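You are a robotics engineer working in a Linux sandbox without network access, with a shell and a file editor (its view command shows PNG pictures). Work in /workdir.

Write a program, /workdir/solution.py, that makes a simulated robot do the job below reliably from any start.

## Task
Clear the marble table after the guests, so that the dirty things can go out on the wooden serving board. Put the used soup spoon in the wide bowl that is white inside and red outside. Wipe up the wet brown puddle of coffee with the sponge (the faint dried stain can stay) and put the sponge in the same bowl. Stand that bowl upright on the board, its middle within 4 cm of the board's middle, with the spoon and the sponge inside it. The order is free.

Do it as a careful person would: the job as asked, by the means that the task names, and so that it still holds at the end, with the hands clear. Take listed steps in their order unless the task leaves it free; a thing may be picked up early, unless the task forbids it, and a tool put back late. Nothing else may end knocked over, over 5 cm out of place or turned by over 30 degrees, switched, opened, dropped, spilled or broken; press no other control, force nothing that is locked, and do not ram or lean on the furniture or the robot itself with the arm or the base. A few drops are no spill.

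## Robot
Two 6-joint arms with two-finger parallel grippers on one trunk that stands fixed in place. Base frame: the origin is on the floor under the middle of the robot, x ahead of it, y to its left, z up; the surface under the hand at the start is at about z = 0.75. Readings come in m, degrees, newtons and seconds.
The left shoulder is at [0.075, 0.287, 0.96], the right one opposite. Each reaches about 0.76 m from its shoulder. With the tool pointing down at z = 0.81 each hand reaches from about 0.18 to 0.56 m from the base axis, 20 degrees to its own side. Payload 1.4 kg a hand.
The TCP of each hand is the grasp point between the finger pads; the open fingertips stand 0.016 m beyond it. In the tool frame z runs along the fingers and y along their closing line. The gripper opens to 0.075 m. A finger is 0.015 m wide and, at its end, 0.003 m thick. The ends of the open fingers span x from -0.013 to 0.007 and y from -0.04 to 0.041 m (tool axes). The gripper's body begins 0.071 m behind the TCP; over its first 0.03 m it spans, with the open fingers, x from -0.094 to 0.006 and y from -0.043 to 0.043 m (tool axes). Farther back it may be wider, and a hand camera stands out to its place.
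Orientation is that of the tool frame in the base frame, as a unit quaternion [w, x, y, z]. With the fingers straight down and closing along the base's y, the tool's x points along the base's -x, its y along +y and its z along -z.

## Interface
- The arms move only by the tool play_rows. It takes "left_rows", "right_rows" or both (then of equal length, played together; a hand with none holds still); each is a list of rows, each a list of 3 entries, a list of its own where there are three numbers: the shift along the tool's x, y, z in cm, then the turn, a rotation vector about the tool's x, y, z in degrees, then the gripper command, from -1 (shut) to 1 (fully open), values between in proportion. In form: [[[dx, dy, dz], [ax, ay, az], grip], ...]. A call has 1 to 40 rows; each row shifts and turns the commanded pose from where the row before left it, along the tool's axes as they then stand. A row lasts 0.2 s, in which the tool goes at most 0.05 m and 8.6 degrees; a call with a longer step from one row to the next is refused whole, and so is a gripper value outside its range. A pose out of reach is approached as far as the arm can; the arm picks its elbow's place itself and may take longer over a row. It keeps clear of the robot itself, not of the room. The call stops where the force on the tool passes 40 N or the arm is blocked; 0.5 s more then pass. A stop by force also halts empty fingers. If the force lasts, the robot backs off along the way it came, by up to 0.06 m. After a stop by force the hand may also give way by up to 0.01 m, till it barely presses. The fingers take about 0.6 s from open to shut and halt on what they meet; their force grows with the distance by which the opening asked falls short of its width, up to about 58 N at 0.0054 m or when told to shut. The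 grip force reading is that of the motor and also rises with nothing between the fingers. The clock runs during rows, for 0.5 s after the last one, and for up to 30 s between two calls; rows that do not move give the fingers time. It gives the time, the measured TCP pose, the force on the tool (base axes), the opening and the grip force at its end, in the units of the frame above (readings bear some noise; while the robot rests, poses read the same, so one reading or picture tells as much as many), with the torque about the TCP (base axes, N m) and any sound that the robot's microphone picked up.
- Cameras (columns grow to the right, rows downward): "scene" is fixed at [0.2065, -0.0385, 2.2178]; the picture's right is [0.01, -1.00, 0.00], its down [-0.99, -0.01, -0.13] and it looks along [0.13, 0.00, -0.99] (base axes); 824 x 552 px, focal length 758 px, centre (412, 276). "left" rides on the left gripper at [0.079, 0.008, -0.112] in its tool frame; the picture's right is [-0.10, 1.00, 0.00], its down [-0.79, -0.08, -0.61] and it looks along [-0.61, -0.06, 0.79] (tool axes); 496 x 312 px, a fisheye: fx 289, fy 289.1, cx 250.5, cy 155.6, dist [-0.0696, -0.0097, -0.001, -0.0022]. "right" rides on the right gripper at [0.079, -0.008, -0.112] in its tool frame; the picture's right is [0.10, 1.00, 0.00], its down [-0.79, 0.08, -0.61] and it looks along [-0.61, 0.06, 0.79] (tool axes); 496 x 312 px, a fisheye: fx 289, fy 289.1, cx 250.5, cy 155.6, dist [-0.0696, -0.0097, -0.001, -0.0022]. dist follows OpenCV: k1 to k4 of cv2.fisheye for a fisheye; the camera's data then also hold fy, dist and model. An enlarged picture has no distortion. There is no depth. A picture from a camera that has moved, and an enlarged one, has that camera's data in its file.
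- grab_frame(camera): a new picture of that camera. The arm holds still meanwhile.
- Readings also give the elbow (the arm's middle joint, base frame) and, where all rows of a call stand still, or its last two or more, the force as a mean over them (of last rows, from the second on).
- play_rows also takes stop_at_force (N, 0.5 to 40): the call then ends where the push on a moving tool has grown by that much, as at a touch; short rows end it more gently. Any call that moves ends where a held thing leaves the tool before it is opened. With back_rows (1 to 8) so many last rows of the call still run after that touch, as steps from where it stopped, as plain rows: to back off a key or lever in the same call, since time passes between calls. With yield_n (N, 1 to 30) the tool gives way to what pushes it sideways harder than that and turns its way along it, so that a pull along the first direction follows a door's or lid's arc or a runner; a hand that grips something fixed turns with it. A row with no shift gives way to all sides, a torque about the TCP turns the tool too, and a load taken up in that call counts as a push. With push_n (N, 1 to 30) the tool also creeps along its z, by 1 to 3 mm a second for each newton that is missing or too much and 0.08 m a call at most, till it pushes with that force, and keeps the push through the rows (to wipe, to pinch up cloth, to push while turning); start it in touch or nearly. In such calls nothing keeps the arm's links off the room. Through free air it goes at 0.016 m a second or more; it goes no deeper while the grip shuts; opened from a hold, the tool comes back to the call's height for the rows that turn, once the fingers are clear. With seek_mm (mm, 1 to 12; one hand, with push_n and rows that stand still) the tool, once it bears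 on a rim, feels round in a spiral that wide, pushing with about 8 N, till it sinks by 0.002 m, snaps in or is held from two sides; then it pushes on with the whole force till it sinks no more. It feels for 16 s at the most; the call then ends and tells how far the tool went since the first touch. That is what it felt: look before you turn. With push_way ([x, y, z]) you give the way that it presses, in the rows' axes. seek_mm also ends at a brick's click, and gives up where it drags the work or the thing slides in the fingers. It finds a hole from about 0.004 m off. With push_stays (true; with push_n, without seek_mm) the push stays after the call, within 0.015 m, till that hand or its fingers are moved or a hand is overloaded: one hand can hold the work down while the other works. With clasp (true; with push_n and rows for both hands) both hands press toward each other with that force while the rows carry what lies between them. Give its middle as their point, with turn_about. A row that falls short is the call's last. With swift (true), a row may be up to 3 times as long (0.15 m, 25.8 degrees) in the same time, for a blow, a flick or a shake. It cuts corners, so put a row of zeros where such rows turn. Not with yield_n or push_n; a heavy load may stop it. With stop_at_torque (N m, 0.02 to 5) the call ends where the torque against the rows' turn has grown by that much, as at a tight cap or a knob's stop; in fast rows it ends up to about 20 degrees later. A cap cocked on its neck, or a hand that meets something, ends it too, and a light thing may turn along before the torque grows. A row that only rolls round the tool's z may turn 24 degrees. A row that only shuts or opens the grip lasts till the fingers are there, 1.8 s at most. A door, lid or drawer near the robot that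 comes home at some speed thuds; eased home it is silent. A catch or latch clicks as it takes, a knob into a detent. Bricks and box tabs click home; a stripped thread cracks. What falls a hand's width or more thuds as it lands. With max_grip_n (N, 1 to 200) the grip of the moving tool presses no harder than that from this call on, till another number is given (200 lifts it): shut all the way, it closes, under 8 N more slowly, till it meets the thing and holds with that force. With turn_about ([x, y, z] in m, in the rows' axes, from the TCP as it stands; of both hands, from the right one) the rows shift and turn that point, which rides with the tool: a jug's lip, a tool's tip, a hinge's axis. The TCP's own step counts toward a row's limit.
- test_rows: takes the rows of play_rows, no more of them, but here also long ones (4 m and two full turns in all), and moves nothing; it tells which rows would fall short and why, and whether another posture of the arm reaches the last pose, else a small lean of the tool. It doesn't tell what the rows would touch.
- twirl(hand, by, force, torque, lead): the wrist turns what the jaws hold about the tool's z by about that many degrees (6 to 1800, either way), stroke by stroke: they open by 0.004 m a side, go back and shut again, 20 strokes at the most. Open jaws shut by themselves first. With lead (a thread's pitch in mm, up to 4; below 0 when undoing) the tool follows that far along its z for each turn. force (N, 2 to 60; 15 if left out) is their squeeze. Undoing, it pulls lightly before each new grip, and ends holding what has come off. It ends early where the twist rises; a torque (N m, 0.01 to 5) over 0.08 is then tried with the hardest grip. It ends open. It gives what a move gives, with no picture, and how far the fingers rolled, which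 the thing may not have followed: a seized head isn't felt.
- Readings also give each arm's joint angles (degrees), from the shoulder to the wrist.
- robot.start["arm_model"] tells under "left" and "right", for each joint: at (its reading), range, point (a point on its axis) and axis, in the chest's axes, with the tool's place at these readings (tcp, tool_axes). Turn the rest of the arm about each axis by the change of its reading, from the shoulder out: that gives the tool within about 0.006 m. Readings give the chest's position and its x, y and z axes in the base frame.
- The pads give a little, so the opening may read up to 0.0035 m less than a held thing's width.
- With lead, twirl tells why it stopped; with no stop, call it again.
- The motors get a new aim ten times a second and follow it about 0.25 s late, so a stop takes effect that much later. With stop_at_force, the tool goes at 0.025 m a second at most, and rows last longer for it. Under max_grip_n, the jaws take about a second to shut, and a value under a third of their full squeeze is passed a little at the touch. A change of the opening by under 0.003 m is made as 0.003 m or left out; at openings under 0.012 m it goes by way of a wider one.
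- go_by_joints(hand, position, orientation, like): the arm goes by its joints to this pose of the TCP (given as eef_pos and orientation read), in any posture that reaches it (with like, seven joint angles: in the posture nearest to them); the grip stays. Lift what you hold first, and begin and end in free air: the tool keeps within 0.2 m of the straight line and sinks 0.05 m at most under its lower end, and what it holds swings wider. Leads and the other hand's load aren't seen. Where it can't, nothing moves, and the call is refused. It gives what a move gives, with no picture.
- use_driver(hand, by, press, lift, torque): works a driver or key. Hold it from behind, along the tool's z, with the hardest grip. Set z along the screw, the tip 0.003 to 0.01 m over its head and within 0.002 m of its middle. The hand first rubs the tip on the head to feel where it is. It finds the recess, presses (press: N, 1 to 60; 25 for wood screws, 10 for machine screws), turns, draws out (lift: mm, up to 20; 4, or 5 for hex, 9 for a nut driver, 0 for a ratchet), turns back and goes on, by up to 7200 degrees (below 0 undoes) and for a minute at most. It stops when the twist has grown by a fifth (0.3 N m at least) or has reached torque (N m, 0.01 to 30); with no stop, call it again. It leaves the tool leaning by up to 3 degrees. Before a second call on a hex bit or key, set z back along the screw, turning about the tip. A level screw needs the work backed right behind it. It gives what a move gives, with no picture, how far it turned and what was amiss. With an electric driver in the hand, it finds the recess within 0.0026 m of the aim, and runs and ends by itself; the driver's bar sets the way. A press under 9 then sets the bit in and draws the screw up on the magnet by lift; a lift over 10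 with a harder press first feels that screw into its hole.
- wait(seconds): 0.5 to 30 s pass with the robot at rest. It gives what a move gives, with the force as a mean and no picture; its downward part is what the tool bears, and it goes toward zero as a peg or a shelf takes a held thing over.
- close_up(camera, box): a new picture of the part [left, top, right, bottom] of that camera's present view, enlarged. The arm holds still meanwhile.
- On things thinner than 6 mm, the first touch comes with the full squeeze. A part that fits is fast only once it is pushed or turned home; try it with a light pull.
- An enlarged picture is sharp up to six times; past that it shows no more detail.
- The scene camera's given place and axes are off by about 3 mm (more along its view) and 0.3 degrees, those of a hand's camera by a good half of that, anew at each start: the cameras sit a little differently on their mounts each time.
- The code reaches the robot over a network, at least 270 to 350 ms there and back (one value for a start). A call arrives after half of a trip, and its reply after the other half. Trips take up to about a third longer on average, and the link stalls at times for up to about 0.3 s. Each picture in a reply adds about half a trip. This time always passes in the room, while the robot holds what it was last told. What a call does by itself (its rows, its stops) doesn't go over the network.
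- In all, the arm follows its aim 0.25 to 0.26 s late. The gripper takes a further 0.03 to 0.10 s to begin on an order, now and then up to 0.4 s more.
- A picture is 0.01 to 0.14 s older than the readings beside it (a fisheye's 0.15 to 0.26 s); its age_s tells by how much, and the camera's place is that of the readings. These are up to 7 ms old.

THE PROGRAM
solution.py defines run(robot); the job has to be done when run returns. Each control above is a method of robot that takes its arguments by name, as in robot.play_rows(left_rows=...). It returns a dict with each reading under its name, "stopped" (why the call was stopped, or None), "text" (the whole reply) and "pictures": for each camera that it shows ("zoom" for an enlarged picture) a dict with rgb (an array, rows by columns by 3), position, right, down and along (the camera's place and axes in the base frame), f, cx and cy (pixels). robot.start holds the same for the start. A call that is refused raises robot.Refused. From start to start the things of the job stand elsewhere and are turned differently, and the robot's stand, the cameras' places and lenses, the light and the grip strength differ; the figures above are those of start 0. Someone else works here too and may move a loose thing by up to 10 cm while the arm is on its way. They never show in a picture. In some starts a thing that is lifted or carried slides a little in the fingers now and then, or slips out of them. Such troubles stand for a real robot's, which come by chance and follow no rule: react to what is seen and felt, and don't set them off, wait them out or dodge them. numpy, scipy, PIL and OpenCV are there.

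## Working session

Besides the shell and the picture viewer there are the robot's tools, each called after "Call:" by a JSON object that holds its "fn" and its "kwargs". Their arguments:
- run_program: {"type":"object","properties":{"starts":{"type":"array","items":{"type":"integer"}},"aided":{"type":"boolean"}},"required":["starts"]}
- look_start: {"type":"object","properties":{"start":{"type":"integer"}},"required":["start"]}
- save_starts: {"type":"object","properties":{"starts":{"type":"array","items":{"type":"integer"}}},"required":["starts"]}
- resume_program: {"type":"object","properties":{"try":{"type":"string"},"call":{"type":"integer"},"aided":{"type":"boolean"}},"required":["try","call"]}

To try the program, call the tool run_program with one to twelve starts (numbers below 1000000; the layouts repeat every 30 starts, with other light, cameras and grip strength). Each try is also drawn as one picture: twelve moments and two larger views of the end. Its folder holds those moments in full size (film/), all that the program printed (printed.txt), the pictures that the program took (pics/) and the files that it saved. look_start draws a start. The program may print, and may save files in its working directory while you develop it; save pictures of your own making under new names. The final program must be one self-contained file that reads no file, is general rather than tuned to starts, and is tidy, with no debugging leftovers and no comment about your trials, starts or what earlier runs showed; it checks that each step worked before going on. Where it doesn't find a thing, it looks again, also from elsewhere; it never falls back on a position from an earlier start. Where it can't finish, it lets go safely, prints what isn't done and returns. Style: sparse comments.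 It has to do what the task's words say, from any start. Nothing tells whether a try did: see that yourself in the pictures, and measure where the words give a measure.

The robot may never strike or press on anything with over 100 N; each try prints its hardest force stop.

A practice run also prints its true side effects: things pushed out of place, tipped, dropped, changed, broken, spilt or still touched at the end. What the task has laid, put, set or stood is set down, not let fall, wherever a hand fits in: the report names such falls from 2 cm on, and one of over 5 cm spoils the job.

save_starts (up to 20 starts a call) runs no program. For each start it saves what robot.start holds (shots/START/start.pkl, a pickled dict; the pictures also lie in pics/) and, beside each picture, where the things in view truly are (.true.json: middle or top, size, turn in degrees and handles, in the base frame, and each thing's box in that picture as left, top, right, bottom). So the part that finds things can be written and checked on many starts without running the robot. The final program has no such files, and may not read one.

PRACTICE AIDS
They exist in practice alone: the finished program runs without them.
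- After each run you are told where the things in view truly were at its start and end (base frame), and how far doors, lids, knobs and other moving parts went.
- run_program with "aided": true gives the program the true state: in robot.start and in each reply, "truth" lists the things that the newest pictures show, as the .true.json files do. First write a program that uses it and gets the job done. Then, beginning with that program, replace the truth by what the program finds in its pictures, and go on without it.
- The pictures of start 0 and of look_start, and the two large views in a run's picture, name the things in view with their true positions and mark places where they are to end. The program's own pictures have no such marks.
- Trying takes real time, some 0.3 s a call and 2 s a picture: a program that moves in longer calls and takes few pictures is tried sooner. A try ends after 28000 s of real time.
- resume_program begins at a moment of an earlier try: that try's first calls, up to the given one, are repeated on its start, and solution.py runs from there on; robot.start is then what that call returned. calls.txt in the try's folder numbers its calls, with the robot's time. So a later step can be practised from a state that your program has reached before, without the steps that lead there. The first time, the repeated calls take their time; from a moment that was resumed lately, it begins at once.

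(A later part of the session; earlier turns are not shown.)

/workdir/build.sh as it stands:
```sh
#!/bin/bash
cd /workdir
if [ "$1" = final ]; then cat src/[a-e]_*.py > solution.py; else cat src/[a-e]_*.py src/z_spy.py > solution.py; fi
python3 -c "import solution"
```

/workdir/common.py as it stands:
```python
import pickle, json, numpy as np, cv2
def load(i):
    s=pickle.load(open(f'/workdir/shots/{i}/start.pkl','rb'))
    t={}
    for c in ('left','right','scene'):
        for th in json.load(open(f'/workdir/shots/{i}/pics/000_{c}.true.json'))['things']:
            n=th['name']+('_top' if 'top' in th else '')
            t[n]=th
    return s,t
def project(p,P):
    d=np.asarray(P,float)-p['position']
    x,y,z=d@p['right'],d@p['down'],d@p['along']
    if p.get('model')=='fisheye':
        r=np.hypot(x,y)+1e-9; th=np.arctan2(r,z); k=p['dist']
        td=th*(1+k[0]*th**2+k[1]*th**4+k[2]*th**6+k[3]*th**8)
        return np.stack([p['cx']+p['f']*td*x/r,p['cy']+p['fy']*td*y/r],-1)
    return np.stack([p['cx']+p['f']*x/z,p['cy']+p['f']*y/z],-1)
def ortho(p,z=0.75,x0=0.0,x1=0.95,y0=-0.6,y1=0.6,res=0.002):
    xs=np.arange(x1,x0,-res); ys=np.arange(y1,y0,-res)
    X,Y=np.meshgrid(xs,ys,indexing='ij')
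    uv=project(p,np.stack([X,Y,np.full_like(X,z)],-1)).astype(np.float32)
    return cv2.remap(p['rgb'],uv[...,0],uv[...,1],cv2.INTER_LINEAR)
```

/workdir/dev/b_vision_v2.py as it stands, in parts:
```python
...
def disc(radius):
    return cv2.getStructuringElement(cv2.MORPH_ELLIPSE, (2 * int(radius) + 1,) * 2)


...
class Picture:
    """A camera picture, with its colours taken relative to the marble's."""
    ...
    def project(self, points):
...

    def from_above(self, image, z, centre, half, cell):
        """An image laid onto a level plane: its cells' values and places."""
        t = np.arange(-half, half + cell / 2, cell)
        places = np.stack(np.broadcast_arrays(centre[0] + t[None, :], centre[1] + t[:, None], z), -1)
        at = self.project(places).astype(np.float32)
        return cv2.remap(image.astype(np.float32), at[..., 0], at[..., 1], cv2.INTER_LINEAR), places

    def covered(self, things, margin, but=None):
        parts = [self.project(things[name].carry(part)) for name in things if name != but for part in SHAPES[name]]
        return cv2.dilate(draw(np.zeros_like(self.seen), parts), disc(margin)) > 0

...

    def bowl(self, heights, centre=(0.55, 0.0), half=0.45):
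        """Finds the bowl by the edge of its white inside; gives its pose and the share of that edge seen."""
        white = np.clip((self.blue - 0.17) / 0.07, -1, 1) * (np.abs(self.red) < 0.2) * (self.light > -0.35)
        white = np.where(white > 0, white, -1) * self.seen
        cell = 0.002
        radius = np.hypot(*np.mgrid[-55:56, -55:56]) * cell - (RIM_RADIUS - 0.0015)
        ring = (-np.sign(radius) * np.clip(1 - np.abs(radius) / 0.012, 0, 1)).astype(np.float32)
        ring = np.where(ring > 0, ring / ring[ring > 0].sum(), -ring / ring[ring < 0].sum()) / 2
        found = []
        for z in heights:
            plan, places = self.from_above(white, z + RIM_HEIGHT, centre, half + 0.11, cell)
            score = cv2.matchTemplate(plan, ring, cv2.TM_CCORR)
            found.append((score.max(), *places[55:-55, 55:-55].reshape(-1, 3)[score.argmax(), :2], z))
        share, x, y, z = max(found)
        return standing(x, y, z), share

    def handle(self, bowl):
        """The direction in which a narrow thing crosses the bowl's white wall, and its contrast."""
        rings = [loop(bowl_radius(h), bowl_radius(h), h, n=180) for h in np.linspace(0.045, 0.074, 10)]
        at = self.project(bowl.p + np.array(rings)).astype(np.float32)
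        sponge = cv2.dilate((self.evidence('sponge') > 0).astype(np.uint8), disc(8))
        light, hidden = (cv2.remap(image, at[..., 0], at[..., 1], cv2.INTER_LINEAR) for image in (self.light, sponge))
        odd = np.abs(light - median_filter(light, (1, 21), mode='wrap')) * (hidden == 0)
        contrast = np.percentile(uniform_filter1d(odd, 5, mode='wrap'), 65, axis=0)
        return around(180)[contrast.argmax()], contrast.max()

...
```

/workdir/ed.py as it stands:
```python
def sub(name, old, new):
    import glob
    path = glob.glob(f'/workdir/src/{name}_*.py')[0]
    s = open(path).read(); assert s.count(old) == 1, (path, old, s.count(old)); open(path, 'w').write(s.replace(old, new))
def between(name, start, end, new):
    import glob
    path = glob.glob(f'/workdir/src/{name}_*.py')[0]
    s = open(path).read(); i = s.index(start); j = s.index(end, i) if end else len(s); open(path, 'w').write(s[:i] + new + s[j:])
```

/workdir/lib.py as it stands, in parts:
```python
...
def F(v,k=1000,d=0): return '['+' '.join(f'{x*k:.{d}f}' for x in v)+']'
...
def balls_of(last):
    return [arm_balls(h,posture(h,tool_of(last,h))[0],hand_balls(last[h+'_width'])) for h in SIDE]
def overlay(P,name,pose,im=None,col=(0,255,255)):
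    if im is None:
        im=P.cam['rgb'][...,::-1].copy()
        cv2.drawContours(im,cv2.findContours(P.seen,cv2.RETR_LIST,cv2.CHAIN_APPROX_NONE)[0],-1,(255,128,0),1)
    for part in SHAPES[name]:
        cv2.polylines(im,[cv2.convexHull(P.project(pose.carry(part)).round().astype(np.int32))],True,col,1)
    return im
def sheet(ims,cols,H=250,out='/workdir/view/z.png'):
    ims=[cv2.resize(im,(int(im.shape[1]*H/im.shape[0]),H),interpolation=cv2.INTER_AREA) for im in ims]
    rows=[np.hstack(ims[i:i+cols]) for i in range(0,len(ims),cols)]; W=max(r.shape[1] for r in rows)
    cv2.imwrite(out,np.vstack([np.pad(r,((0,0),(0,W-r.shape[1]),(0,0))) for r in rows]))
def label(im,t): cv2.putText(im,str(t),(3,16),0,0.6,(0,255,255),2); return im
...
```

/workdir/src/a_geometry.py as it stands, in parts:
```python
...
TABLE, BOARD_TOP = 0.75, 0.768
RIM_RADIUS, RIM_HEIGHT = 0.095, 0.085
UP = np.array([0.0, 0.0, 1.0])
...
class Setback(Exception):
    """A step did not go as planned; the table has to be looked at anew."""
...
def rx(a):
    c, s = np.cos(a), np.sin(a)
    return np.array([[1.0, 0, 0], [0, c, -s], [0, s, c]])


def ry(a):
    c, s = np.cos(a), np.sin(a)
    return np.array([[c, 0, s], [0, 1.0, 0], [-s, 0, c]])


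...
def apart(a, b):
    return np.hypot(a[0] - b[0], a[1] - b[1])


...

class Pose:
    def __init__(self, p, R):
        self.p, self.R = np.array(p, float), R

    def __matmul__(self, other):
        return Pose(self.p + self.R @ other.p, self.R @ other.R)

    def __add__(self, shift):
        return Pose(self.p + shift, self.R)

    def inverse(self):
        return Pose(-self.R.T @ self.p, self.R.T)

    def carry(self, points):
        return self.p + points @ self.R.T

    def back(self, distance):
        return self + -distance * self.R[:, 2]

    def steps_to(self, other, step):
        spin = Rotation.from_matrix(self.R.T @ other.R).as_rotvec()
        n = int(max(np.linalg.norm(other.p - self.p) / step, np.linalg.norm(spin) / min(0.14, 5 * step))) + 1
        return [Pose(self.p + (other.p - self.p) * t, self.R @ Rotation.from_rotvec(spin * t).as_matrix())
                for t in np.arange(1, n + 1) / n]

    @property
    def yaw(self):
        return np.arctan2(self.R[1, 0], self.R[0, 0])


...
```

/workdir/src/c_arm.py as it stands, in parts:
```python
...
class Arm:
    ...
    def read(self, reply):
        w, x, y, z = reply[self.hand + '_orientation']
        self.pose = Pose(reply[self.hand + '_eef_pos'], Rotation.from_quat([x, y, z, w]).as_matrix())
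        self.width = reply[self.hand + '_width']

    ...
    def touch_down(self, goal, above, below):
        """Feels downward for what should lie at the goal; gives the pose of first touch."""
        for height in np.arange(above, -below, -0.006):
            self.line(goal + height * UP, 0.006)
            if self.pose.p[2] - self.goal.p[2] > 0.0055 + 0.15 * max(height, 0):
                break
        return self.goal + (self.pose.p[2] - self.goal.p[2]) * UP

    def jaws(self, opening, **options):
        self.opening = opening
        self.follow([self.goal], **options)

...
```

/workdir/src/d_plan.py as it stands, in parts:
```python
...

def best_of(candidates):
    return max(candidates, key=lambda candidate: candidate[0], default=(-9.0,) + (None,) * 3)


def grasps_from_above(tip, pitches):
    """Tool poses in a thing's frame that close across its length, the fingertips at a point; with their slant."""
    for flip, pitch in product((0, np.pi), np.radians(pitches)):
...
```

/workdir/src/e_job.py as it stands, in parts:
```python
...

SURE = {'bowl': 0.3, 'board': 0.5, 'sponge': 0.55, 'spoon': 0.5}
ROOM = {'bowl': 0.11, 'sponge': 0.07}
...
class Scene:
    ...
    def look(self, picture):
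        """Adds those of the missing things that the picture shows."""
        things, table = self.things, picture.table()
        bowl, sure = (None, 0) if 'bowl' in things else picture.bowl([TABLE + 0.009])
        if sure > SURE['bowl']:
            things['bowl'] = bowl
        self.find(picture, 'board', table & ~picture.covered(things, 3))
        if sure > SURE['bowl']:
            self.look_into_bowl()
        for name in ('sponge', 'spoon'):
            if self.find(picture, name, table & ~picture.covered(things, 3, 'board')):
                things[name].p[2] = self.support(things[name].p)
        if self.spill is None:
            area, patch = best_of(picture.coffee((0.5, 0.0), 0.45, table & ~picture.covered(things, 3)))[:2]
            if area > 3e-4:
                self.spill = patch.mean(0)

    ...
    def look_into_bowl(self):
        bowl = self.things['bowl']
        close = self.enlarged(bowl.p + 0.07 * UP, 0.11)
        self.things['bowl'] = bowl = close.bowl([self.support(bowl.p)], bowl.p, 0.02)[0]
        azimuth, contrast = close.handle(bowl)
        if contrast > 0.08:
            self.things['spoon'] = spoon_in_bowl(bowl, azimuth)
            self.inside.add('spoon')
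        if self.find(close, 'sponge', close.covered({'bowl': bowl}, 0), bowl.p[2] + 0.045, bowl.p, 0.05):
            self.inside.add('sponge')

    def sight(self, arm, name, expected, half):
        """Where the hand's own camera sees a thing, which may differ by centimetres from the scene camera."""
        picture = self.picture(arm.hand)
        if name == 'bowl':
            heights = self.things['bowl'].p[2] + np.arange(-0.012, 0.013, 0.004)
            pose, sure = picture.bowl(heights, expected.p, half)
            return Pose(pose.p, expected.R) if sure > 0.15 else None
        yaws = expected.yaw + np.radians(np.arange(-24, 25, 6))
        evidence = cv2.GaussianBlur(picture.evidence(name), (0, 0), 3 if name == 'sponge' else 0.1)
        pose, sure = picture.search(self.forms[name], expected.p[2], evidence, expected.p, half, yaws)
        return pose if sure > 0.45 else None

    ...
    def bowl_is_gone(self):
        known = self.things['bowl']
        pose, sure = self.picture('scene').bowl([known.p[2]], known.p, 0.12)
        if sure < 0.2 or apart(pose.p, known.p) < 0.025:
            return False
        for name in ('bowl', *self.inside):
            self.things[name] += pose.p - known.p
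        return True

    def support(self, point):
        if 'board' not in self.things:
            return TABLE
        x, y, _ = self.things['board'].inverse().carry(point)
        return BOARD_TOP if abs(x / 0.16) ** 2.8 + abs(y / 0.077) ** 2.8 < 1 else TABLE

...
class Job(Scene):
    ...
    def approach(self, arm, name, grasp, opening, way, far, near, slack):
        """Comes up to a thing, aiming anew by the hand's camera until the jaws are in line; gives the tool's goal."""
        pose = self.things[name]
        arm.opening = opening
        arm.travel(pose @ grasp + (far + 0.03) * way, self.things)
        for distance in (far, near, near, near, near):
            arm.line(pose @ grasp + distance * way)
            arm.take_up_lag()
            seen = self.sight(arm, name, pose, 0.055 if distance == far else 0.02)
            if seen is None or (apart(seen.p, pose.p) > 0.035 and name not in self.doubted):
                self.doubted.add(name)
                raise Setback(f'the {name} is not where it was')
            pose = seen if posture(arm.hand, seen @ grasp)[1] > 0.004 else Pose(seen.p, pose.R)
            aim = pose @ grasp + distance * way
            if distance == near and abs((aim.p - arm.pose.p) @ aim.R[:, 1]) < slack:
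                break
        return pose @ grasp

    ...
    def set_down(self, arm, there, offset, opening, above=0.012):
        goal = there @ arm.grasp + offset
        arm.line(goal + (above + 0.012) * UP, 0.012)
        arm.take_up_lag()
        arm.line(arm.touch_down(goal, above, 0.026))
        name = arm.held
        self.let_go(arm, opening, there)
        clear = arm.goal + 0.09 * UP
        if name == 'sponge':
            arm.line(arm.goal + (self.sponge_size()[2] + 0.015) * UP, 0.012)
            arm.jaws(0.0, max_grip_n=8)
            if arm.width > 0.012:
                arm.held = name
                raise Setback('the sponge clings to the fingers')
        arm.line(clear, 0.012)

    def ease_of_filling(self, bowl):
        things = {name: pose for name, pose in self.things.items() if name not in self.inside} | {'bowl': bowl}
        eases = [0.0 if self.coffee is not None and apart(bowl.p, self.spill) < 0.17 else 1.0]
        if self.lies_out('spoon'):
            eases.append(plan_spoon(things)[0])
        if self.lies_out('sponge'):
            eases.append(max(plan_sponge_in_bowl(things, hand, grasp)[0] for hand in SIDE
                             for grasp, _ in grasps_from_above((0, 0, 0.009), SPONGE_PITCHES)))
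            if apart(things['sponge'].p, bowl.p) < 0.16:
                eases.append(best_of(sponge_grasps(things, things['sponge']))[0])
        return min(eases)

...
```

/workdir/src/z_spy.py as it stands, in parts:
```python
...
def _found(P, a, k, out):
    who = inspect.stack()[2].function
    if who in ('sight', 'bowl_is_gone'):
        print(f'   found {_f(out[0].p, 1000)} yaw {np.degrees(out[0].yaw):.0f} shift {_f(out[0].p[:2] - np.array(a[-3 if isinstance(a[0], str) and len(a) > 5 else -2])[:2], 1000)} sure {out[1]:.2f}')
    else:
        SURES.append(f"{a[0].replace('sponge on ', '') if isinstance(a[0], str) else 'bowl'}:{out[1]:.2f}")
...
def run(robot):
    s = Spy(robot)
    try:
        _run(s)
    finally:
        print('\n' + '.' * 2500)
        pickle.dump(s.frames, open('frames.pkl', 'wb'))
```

View /workdir/view/z.png

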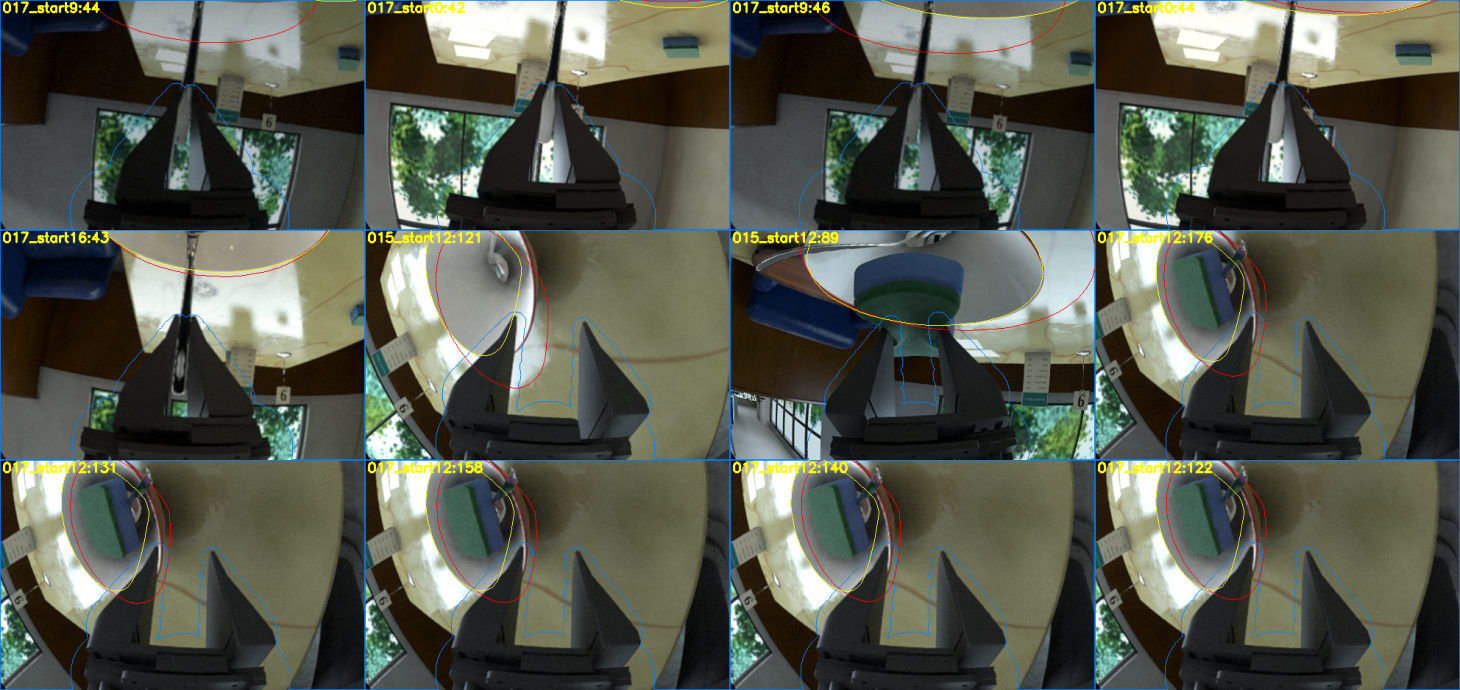

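```bash
cd /workdir && cat > /tmp/e6.py <<'EOF'
import sys; sys.path.insert(0,'/workdir')
from ed import *
between('b', "    def from_above(self", "    def covered(self", '''    def from_above(self, image, z, centre, half, cell, tilt=np.eye(3)):
        """An image laid onto a level (or tilted) plane: its cells' values and places."""
        t = np.arange(-half, half + cell / 2, cell)
        places = (centre[0], centre[1], z) + t[None, :, None] * tilt[:, 0] + t[:, None, None] * tilt[:, 1]
        at = self.project(places).astype(np.float32)
        return cv2.remap(image.astype(np.float32), at[..., 0], at[..., 1], cv2.INTER_LINEAR), places

''')
between('b', "    def bowl(self, heights", "    def handle(self", '''    def bowl(self, z, centre=(0.55, 0.0), half=0.45, errors=((0, 0, 0),)):
        """Finds the bowl's rim, a round edge with white inside; gives the bowl's pose and how well the rim shows.

        The errors are those of the camera to allow for: two tilts and a height."""
        white = np.clip((self.blue - 0.17) / 0.07, -1, 1) * (np.abs(self.red) < 0.2) * (self.light > -0.35)
        white = np.where(white > 0, white, -1) * self.seen
        colours = np.dstack([2 * self.red, 2 * self.blue, self.light, self.seen, white]).astype(np.float32)
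        cell = 0.002
        y, x = np.mgrid[-55:56, -55:56] * cell
        off, angle = np.hypot(x, y) - (RIM_RADIUS - 0.0015), np.arctan2(y, x)
        step = -np.sign(off) * np.clip(1 - np.abs(off) / 0.012, 0, 1)
        step = np.where(step > 0, step / step[step > 0].sum(), -step / step[step < 0].sum()) / 2
        line = np.clip(1 - np.abs(off - 0.001) / 0.004, 0, 1)
        rim = np.dstack([step, *(0.6 * line / line.sum() * f(2 * angle) for f in (np.cos, np.sin))]).astype(np.float32)
        found = []
        for a, b, dz in errors:
            tilt = rx(a) @ ry(b)
            plan, places = self.from_above(colours, z + dz + RIM_HEIGHT, centre, half + 0.11, cell, tilt)
            gy, gx = np.gradient(plan[..., :3], axis=(0, 1))
            weight = (cv2.erode(plan[..., 3], disc(2)) > 0.99) / ((gx ** 2 + gy ** 2).sum(-1) + 0.03 ** 2)
            layers = np.dstack([plan[..., 4], weight * (gx ** 2 - gy ** 2).sum(-1), weight * (2 * gx * gy).sum(-1)])
            score = cv2.matchTemplate(layers, rim, cv2.TM_CCORR) * (1 - 6 * (a * a + b * b) - 200 * dz * dz)
            middle = places[55:-55, 55:-55].reshape(-1, 3)[score.argmax()]
            found.append((score.max(), Pose(middle - RIM_HEIGHT * tilt[:, 2], tilt)))
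        return best_of(found)[::-1]

''')
sub('d', '''def best_of(candidates):
    return max(candidates, key=lambda candidate: candidate[0], default=(-9.0,) + (None,) * 3)


''', '')
sub('a', '''class Pose:
''', '''def best_of(candidates):
    return max(candidates, key=lambda candidate: candidate[0], default=(-9.0,) + (None,) * 3)


class Pose:
''')
EOF
python3 /tmp/e6.py && cat > t15.py <<'EOF'
from lib import *
old={}; exec(open('src/a_geometry.py').read()+open('dev/b_vision_v2.py').read(),old)
ERR=list(product((-.1,-.05,0,.05,.1),(-.1,-.05,0,.05,.1),(-.016,-.008,0,.008,.016)))
ims=[]; rows=[]
for d in sorted(glob.glob('runs/0*')):
    try: frs=pickle.load(open(d+'/frames.pkl','rb'))
    except Exception: continue
    for fr in frs:
        if fr['who'][0]!='sight' or fr['cam'].get('model')!='fisheye' or 'bowl' not in fr['things']: continue
        if d.endswith('017_start12') and fr['n']>125: continue
        b=Pose(*fr['things']['bowl']); h='left' if np.linalg.norm(fr['cam']['position']-fr['last']['left_eef_pos'])<.16 else 'right'
        if not (fr['who'][1]=='lower_into_bowl' or fr['who'][2]=='place_bowl'): continue
        P=Picture(fr['cam'],balls_of(fr['last'])); Q=old['Picture'](fr['cam'],balls_of(fr['last']))
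        hs=b.p[2]+np.arange(-.012,.013,.004); t=time.process_time()
        p1,s1=P.bowl(b.p[2],b.p,.055,ERR); t=time.process_time()-t; p0,s0=Q.bowl(hs,b.p,.055)
        tcp=np.array(fr['last'][h+'_eef_pos']); u=tcp-b.p; u[2]=0; at=u/np.linalg.norm(u)*.08+.06*UP if fr['who'][1]=='approach' else .045*UP
        rows.append((s1,s0,t,d[5:]+':'+str(fr['n']),fr['who'][1][:3],p1.carry(at)-p0.carry(at),p1.carry(at)-b.p-at,P,p1,p0))
        r=rows[-1]; print(f'{r[0]:.2f} {r[1]:.2f}',r[3],r[4],h[0],'vs old',F(r[5]),'vs scene',F(r[6]),'tilt',F(p1.R[:2,2],57))
print(t)
rows.sort(key=lambda r:r[0])
sel=rows[2:6]+sorted(rows[6:],key=lambda r:-np.linalg.norm(r[5]))[:8]
for r in sel:
    ims.append(label(overlay(r[7],'bowl',r[8],overlay(r[7],'bowl',r[9],col=(0,0,255))),r[3]))
sheet(ims,4,230)
EOF
python3 t15.py
```

```text
0.54 0.34 013_start19:47 low r vs old [2 0 -4] vs scene [3 17 0] tilt [-3 0]
0.68 0.44 013_start19:49 low r vs old [0 2 1] vs scene [-1 19 1] tilt [0 -3]
0.69 0.42 013_start7:65 low r vs old [-0 0 -4] vs scene [5 5 0] tilt [-3 0]
0.69 0.45 013_start7:67 low r vs old [0 0 0] vs scene [1 5 0] tilt [0 0]
0.37 0.18 013_start7:125 low r vs old [2 4 0] vs scene [-1 -7 0] tilt [0 3]
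0.57 0.36 013_start7:127 low r vs old [0 -8 8] vs scene [-3 -5 0] tilt [0 3]
0.72 0.36 015_start1:8 app r vs old [5 4 -7] vs scene [4 23 -3] tilt [-3 0]
0.66 0.35 015_start1:10 app r vs old [1 14 -12] vs scene [2 27 -4] tilt [-3 0]
0.71 0.46 015_start1:69 low r vs old [0 0 0] vs scene [-1 7 -8] tilt [0 0]
0.70 0.47 015_start1:71 low r vs old [0 2 -4] vs scene [-1 11 -8] tilt [0 0]
0.67 0.44 015_start12:20 low l vs old [0 0 0] vs scene [7 13 -8] tilt [0 0]
0.74 0.49 015_start12:22 low l vs old [0 0 0] vs scene [7 11 -8] tilt [0 0]
0.30 0.15 015_start12:87 low l vs old [2 2 4] vs scene [9 15 -8] tilt [3 -3]
0.40 0.19 015_start12:89 low l vs old [40 -16 -16] vs scene [9 13 -8] tilt [3 -3]
0.39 0.18 015_start12:119 app r vs old [27 -3 -7] vs scene [10 24 5] tilt [-3 -3]
0.34 0.18 015_start12:121 app r vs old [29 -23 -7] vs scene [4 28 5] tilt [-3 -3]
0.65 0.35 015_start19:8 app l vs old [2 13 -6] vs scene [1 12 -14] tilt [0 6]
0.60 0.30 015_start19:10 app l vs old [6 7 -10] vs scene [1 10 -14] tilt [0 6]
0.62 0.39 015_start19:53 low r vs old [0 -0 -3] vs scene [1 19 1] tilt [0 -3]
0.72 0.46 015_start19:55 low r vs old [0 2 5] vs scene [-1 21 1] tilt [0 -3]
0.61 0.40 015_start19:128 low r vs old [0 0 0] vs scene [5 19 0] tilt [0 0]
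0.61 0.38 015_start19:130 low r vs old [0 0 0] vs scene [5 23 0] tilt [0 0]
0.69 0.39 017_start0:8 app r vs old [0 6 -4] vs scene [-1 11 -16] tilt [0 0]
0.64 0.34 017_start0:10 app r vs old [0 6 -4] vs scene [1 13 -16] tilt [0 0]
0.07 0.06 017_start0:42 low r vs old [112 -50 15] vs scene [59 -31 23] tilt [-6 3]
0.20 0.09 017_start0:44 low r vs old [24 6 1] vs scene [7 21 -11] tilt [6 6]
0.59 0.33 017_start0:134 low r vs old [0 0 0] vs scene [-9 3 0] tilt [3 3]
0.48 0.27 017_start0:136 low r vs old [2 -4 4] vs scene [-7 5 -0] tilt [3 3]
0.72 0.36 017_start1:8 app r vs old [5 4 -7] vs scene [4 23 -3] tilt [-3 0]
0.66 0.36 017_start1:10 app r vs old [1 14 -12] vs scene [2 27 -4] tilt [-3 0]
0.32 0.14 017_start1:53 low r vs old [8 2 -2] vs scene [17 -1 -2] tilt [6 3]
0.44 0.22 017_start1:55 low r vs old [12 4 -2] vs scene [21 1 -2] tilt [6 3]
0.55 0.34 017_start1:139 low r vs old [-0 2 0] vs scene [-1 3 0] tilt [3 0]
0.49 0.30 017_start1:141 low r vs old [-0 0 0] vs scene [-1 5 0] tilt [3 0]
0.62 0.26 017_start10:8 app r vs old [11 0 4] vs scene [-4 -1 -4] tilt [3 0]
0.67 0.30 017_start10:10 app r vs old [-11 -4 8] vs scene [-4 -3 -4] tilt [3 0]
0.65 0.27 017_start10:12 app r vs old [-9 0 8] vs scene [-0 -5 -4] tilt [3 0]
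0.77 0.50 017_start10:45 low r vs old [0 0 0] vs scene [1 3 0] tilt [0 0]
0.74 0.49 017_start10:47 low r vs old [0 0 0] vs scene [3 5 0] tilt [0 0]
0.43 0.25 017_start10:158 low r vs old [-2 -2 4] vs scene [-3 -1 0] tilt [6 0]
0.43 0.26 017_start10:160 low r vs old [2 -0 4] vs scene [3 3 -0] tilt [3 3]
0.66 0.45 017_start12:20 low l vs old [0 -2 -5] vs scene [5 11 -9] tilt [0 3]
0.74 0.49 017_start12:22 low l vs old [0 0 0] vs scene [7 11 -8] tilt [0 0]
0.46 0.33 017_start12:98 low l vs old [4 -4 -4] vs scene [3 13 -8] tilt [0 0]
0.68 0.43 017_start12:100 low l vs old [-2 0 0] vs scene [5 11 -8] tilt [0 0]
0.33 0.11 017_start12:122 app r vs old [9 4 -3] vs scene [6 31 1] tilt [-6 -3]
0.48 0.22 017_start16:8 app r vs old [-4 15 2] vs scene [-3 4 14] tilt [0 -3]
0.46 0.21 017_start16:10 app r vs old [-4 11 2] vs scene [-1 0 14] tilt [0 -3]
0.28 0.13 017_start16:43 low r vs old [-2 0 -1] vs scene [17 11 -1] tilt [3 0]
0.33 0.19 017_start16:45 low r vs old [-18 -2 4] vs scene [-9 7 8] tilt [-3 0]
0.43 0.26 017_start16:131 low r vs old [2 16 -5] vs scene [-1 13 -1] tilt [-3 3]
0.38 0.23 017_start16:133 low r vs old [-2 38 -17] vs scene [-5 31 -9] tilt [-6 0]
0.59 0.33 017_start9:8 app r vs old [-3 -6 8] vs scene [-8 -15 -4] tilt [3 0]
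0.54 0.31 017_start9:10 app r vs old [2 6 -4] vs scene [-1 -1 -16] tilt [0 0]
0.07 0.05 017_start9:44 low r vs old [4 -7 1] vs scene [59 -4 13] tilt [-6 -6]
0.19 0.10 017_start9:46 low r vs old [-42 16 -19] vs scene [13 27 -11] tilt [6 3]
0.51 0.33 017_start9:134 low r vs old [0 -0 3] vs scene [-17 27 -9] tilt [0 3]
0.39 0.23 017_start9:136 low r vs old [-2 26 -16] vs scene [-13 29 -16] tilt [0 0]
1.0379135989999995
```

View /workdir/view/z.png

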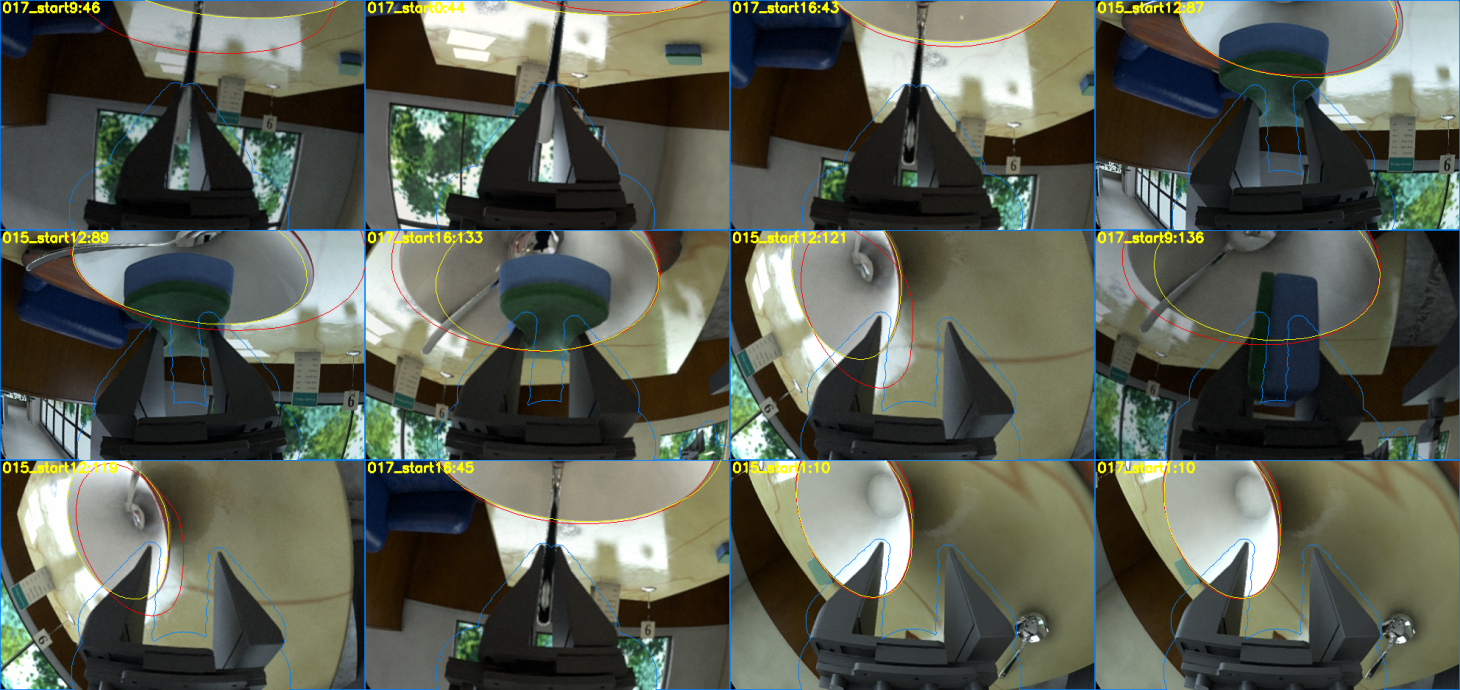

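```bash
cd /workdir && cat > /tmp/e7.py <<'EOF'
import sys; sys.path.insert(0,'/workdir')
from ed import *
sub('e', "picture.bowl([TABLE + 0.009])", "picture.bowl(TABLE + 0.009)")
sub('e', "close.bowl([self.support(bowl.p)], bowl.p, 0.02)[0]", "close.bowl(self.support(bowl.p), bowl.p, 0.02)[0]")
sub('e', ".bowl([known.p[2]], known.p, 0.12)", ".bowl(known.p[2], known.p, 0.12)")
between('e', "    def sight(self", "        yaws = expected", '''    def sight(self, arm, name, expected, half, part=(0, 0, 0.045)):
        """Where the hand's own camera sees a thing, which may differ by centimetres from the scene camera."""
        picture = self.picture(arm.hand)
        if name == 'bowl':
            tilts, heights = np.linspace(-0.1, 0.1, 5), np.linspace(-0.016, 0.016, 5)
            pose, sure = picture.bowl(self.things['bowl'].p[2], expected.p, half, product(tilts, tilts, heights))
            return expected + (pose.carry(expected.R @ part) - expected.carry(np.array(part))) if sure > 0.24 else None
''')
sub('e', "0.055 if distance == far else 0.02)", "0.055 if distance == far else 0.02, grasp.p)")
between('c', "        for height in np.arange(above", "        return self.goal + (self.pose.p[2]", '''        lag = free = 0.0
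        for height in np.arange(above, -below, -0.006):
            self.line(goal + height * UP, 0.006)
            before, lag = lag, self.pose.p[2] - self.goal.p[2]
            if lag < before + 0.001:
                free = max(lag, 0.0)
            elif lag > free + 0.0055 + 0.2 * max(height, 0):
                break
''')
between('e', "        clear = arm.goal + 0.09 * UP", "    def ease_of_filling", '''        arm.line(arm.goal + 0.09 * UP, 0.012)
        if name == 'sponge':
            arm.jaws(0.0, max_grip_n=8)
            if arm.width > 0.006:
                arm.held = name
                raise Setback('the sponge clings to the fingers')

''')
sub('z', "np.array(a[-3 if isinstance(a[0], str) and len(a) > 5 else -2])[:2]", "np.array(a[3 if isinstance(a[0], str) else 1])[:2]")
EOF
python3 /tmp/e7.py && ./build.sh && cat > t16.py <<'EOF'
from lib import *
from common import load
S=[];A=[];E=[]
for i in [*range(20),*range(30,50),*range(60,80)]:
    s,t=load(i); P=Picture(s['pictures']['scene'],balls_of(s))
    tr=np.array(t['noodle bowl']['centre']); p,sure=P.bowl(TABLE+.009); S.append(sure); E.append(apart(p.p,tr))
    for at in P.project(np.array([[*tr[:2],.83]])): cv2.circle(P.seen,(int(at[0]),int(at[1])),62,0,-1)
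    A.append(P.bowl(TABLE+.009)[1])
print(np.sort(S).round(2)[[0,1,2,5,30,-1]],np.sort(A).round(2)[[0,30,-3,-2,-1]],np.sort(E).round(3)[[30,-2,-1]])
for d in sorted(glob.glob('runs/01[5-9]*')):
    try: frs=pickle.load(open(d+'/frames.pkl','rb'))
    except Exception: continue
    for fr in frs:
        if fr['who'][0]=='bowl_is_gone':
            b=Pose(*fr['things']['bowl']); p,sure=Picture(fr['cam'],balls_of(fr['last'])).bowl(b.p[2],b.p,.12); print(f'{sure:.2f}/{apart(p.p,b.p)*1000:.0f}',end=' ')
EOF
python3 t16.py
```

```text
[1.31 1.32 1.33 1.34 1.4  1.46] [0.17 0.31 1.39 1.41 1.42] [0.005 0.012 0.012]
0.87/2 0.88/0 1.04/0 0.78/2 0.70/2 0.62/0 0.64/0 0.94/3 0.84/2 1.00/2 0.88/2 0.88/0 0.93/0 0.72/0 0.90/2 0.66/0 0.73/2 
```

```bash
cd /workdir && cat > t16.py <<'EOF'
from lib import *
from common import load
ims=[]
for i in [*range(20),*range(30,50),*range(60,80)]:
    s,t=load(i); P=Picture(s['pictures']['scene'],balls_of(s))
    tr=np.array(t['noodle bowl']['centre'])
    for at in P.project(np.array([[*tr[:2],.83]])): cv2.circle(P.seen,(int(at[0]),int(at[1])),62,0,-1)
    p,a=P.bowl(TABLE+.009)
    if a>.45: print(i,round(a,2),F(p.p),F(tr)); ims.append(label(overlay(P,'bowl',p),i))
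sheet(ims[:6],3,280)
EOF
python3 t16.py
```

```text
1 1.2 [626 0 759] [628 6 792]
5 0.57 [654 28 759] [654 26 792]
13 1.01 [606 -2 759] [602 -2 792]
14 0.53 [544 -74 759] [540 -70 792]
30 1.32 [594 -12 759] [596 -12 792]
31 1.42 [630 6 759] [628 6 792]
33 1.32 [580 38 759] [579 45 792]
37 1.41 [550 24 759] [553 24 792]
39 1.39 [536 -24 759] [540 -20 792]
43 0.97 [598 -4 759] [602 -2 792]
45 1.29 [660 24 759] [665 27 792]
49 1.39 [582 62 759] [584 66 792]
62 0.65 [552 18 759] [555 19 792]
63 1.35 [572 44 759] [579 45 792]
67 1.2 [554 24 759] [553 24 792]
68 1.03 [570 -26 759] [576 -19 792]
69 0.66 [540 -24 759] [540 -20 792]
71 0.53 [592 24 759] [586 29 792]
75 1.26 [660 24 759] [665 27 792]
78 0.79 [550 4 759] [554 4 792]
```

View /workdir/view/z.png

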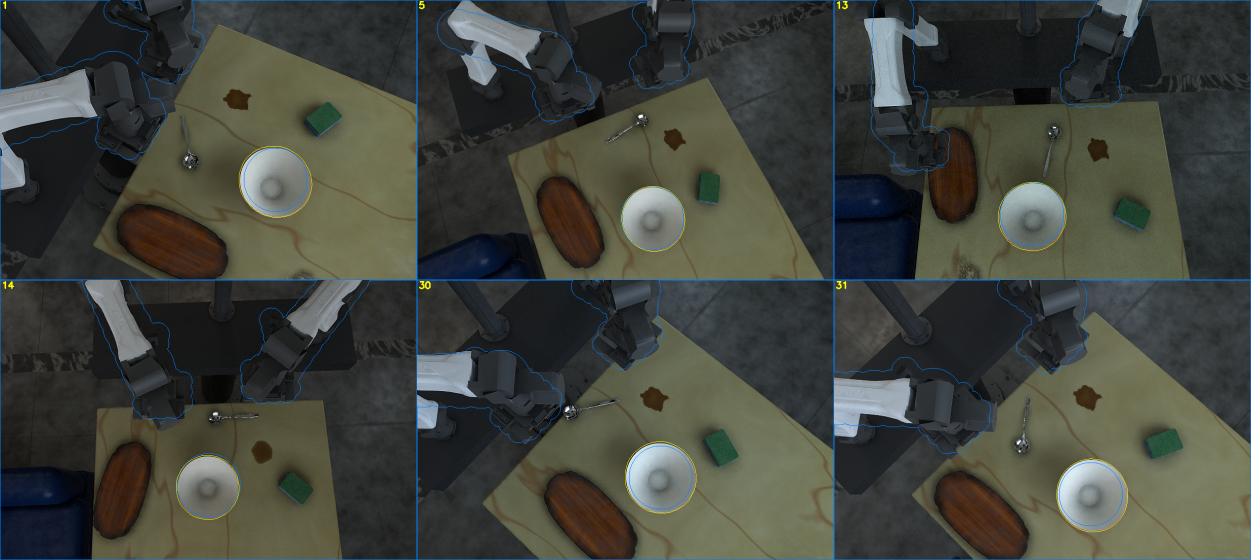

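```bash
cd /workdir && python3 - <<'EOF'
from ed import *
sub('e', "SURE = {'bowl': 0.3,", "SURE = {'bowl': 0.5,")
sub('e', "if sure < 0.2 or apart", "if sure < 0.4 or apart")
sub('z', "'.' * 2500", "'.' * 2100")
EOF
./build.sh
```

```text
(no output)
```

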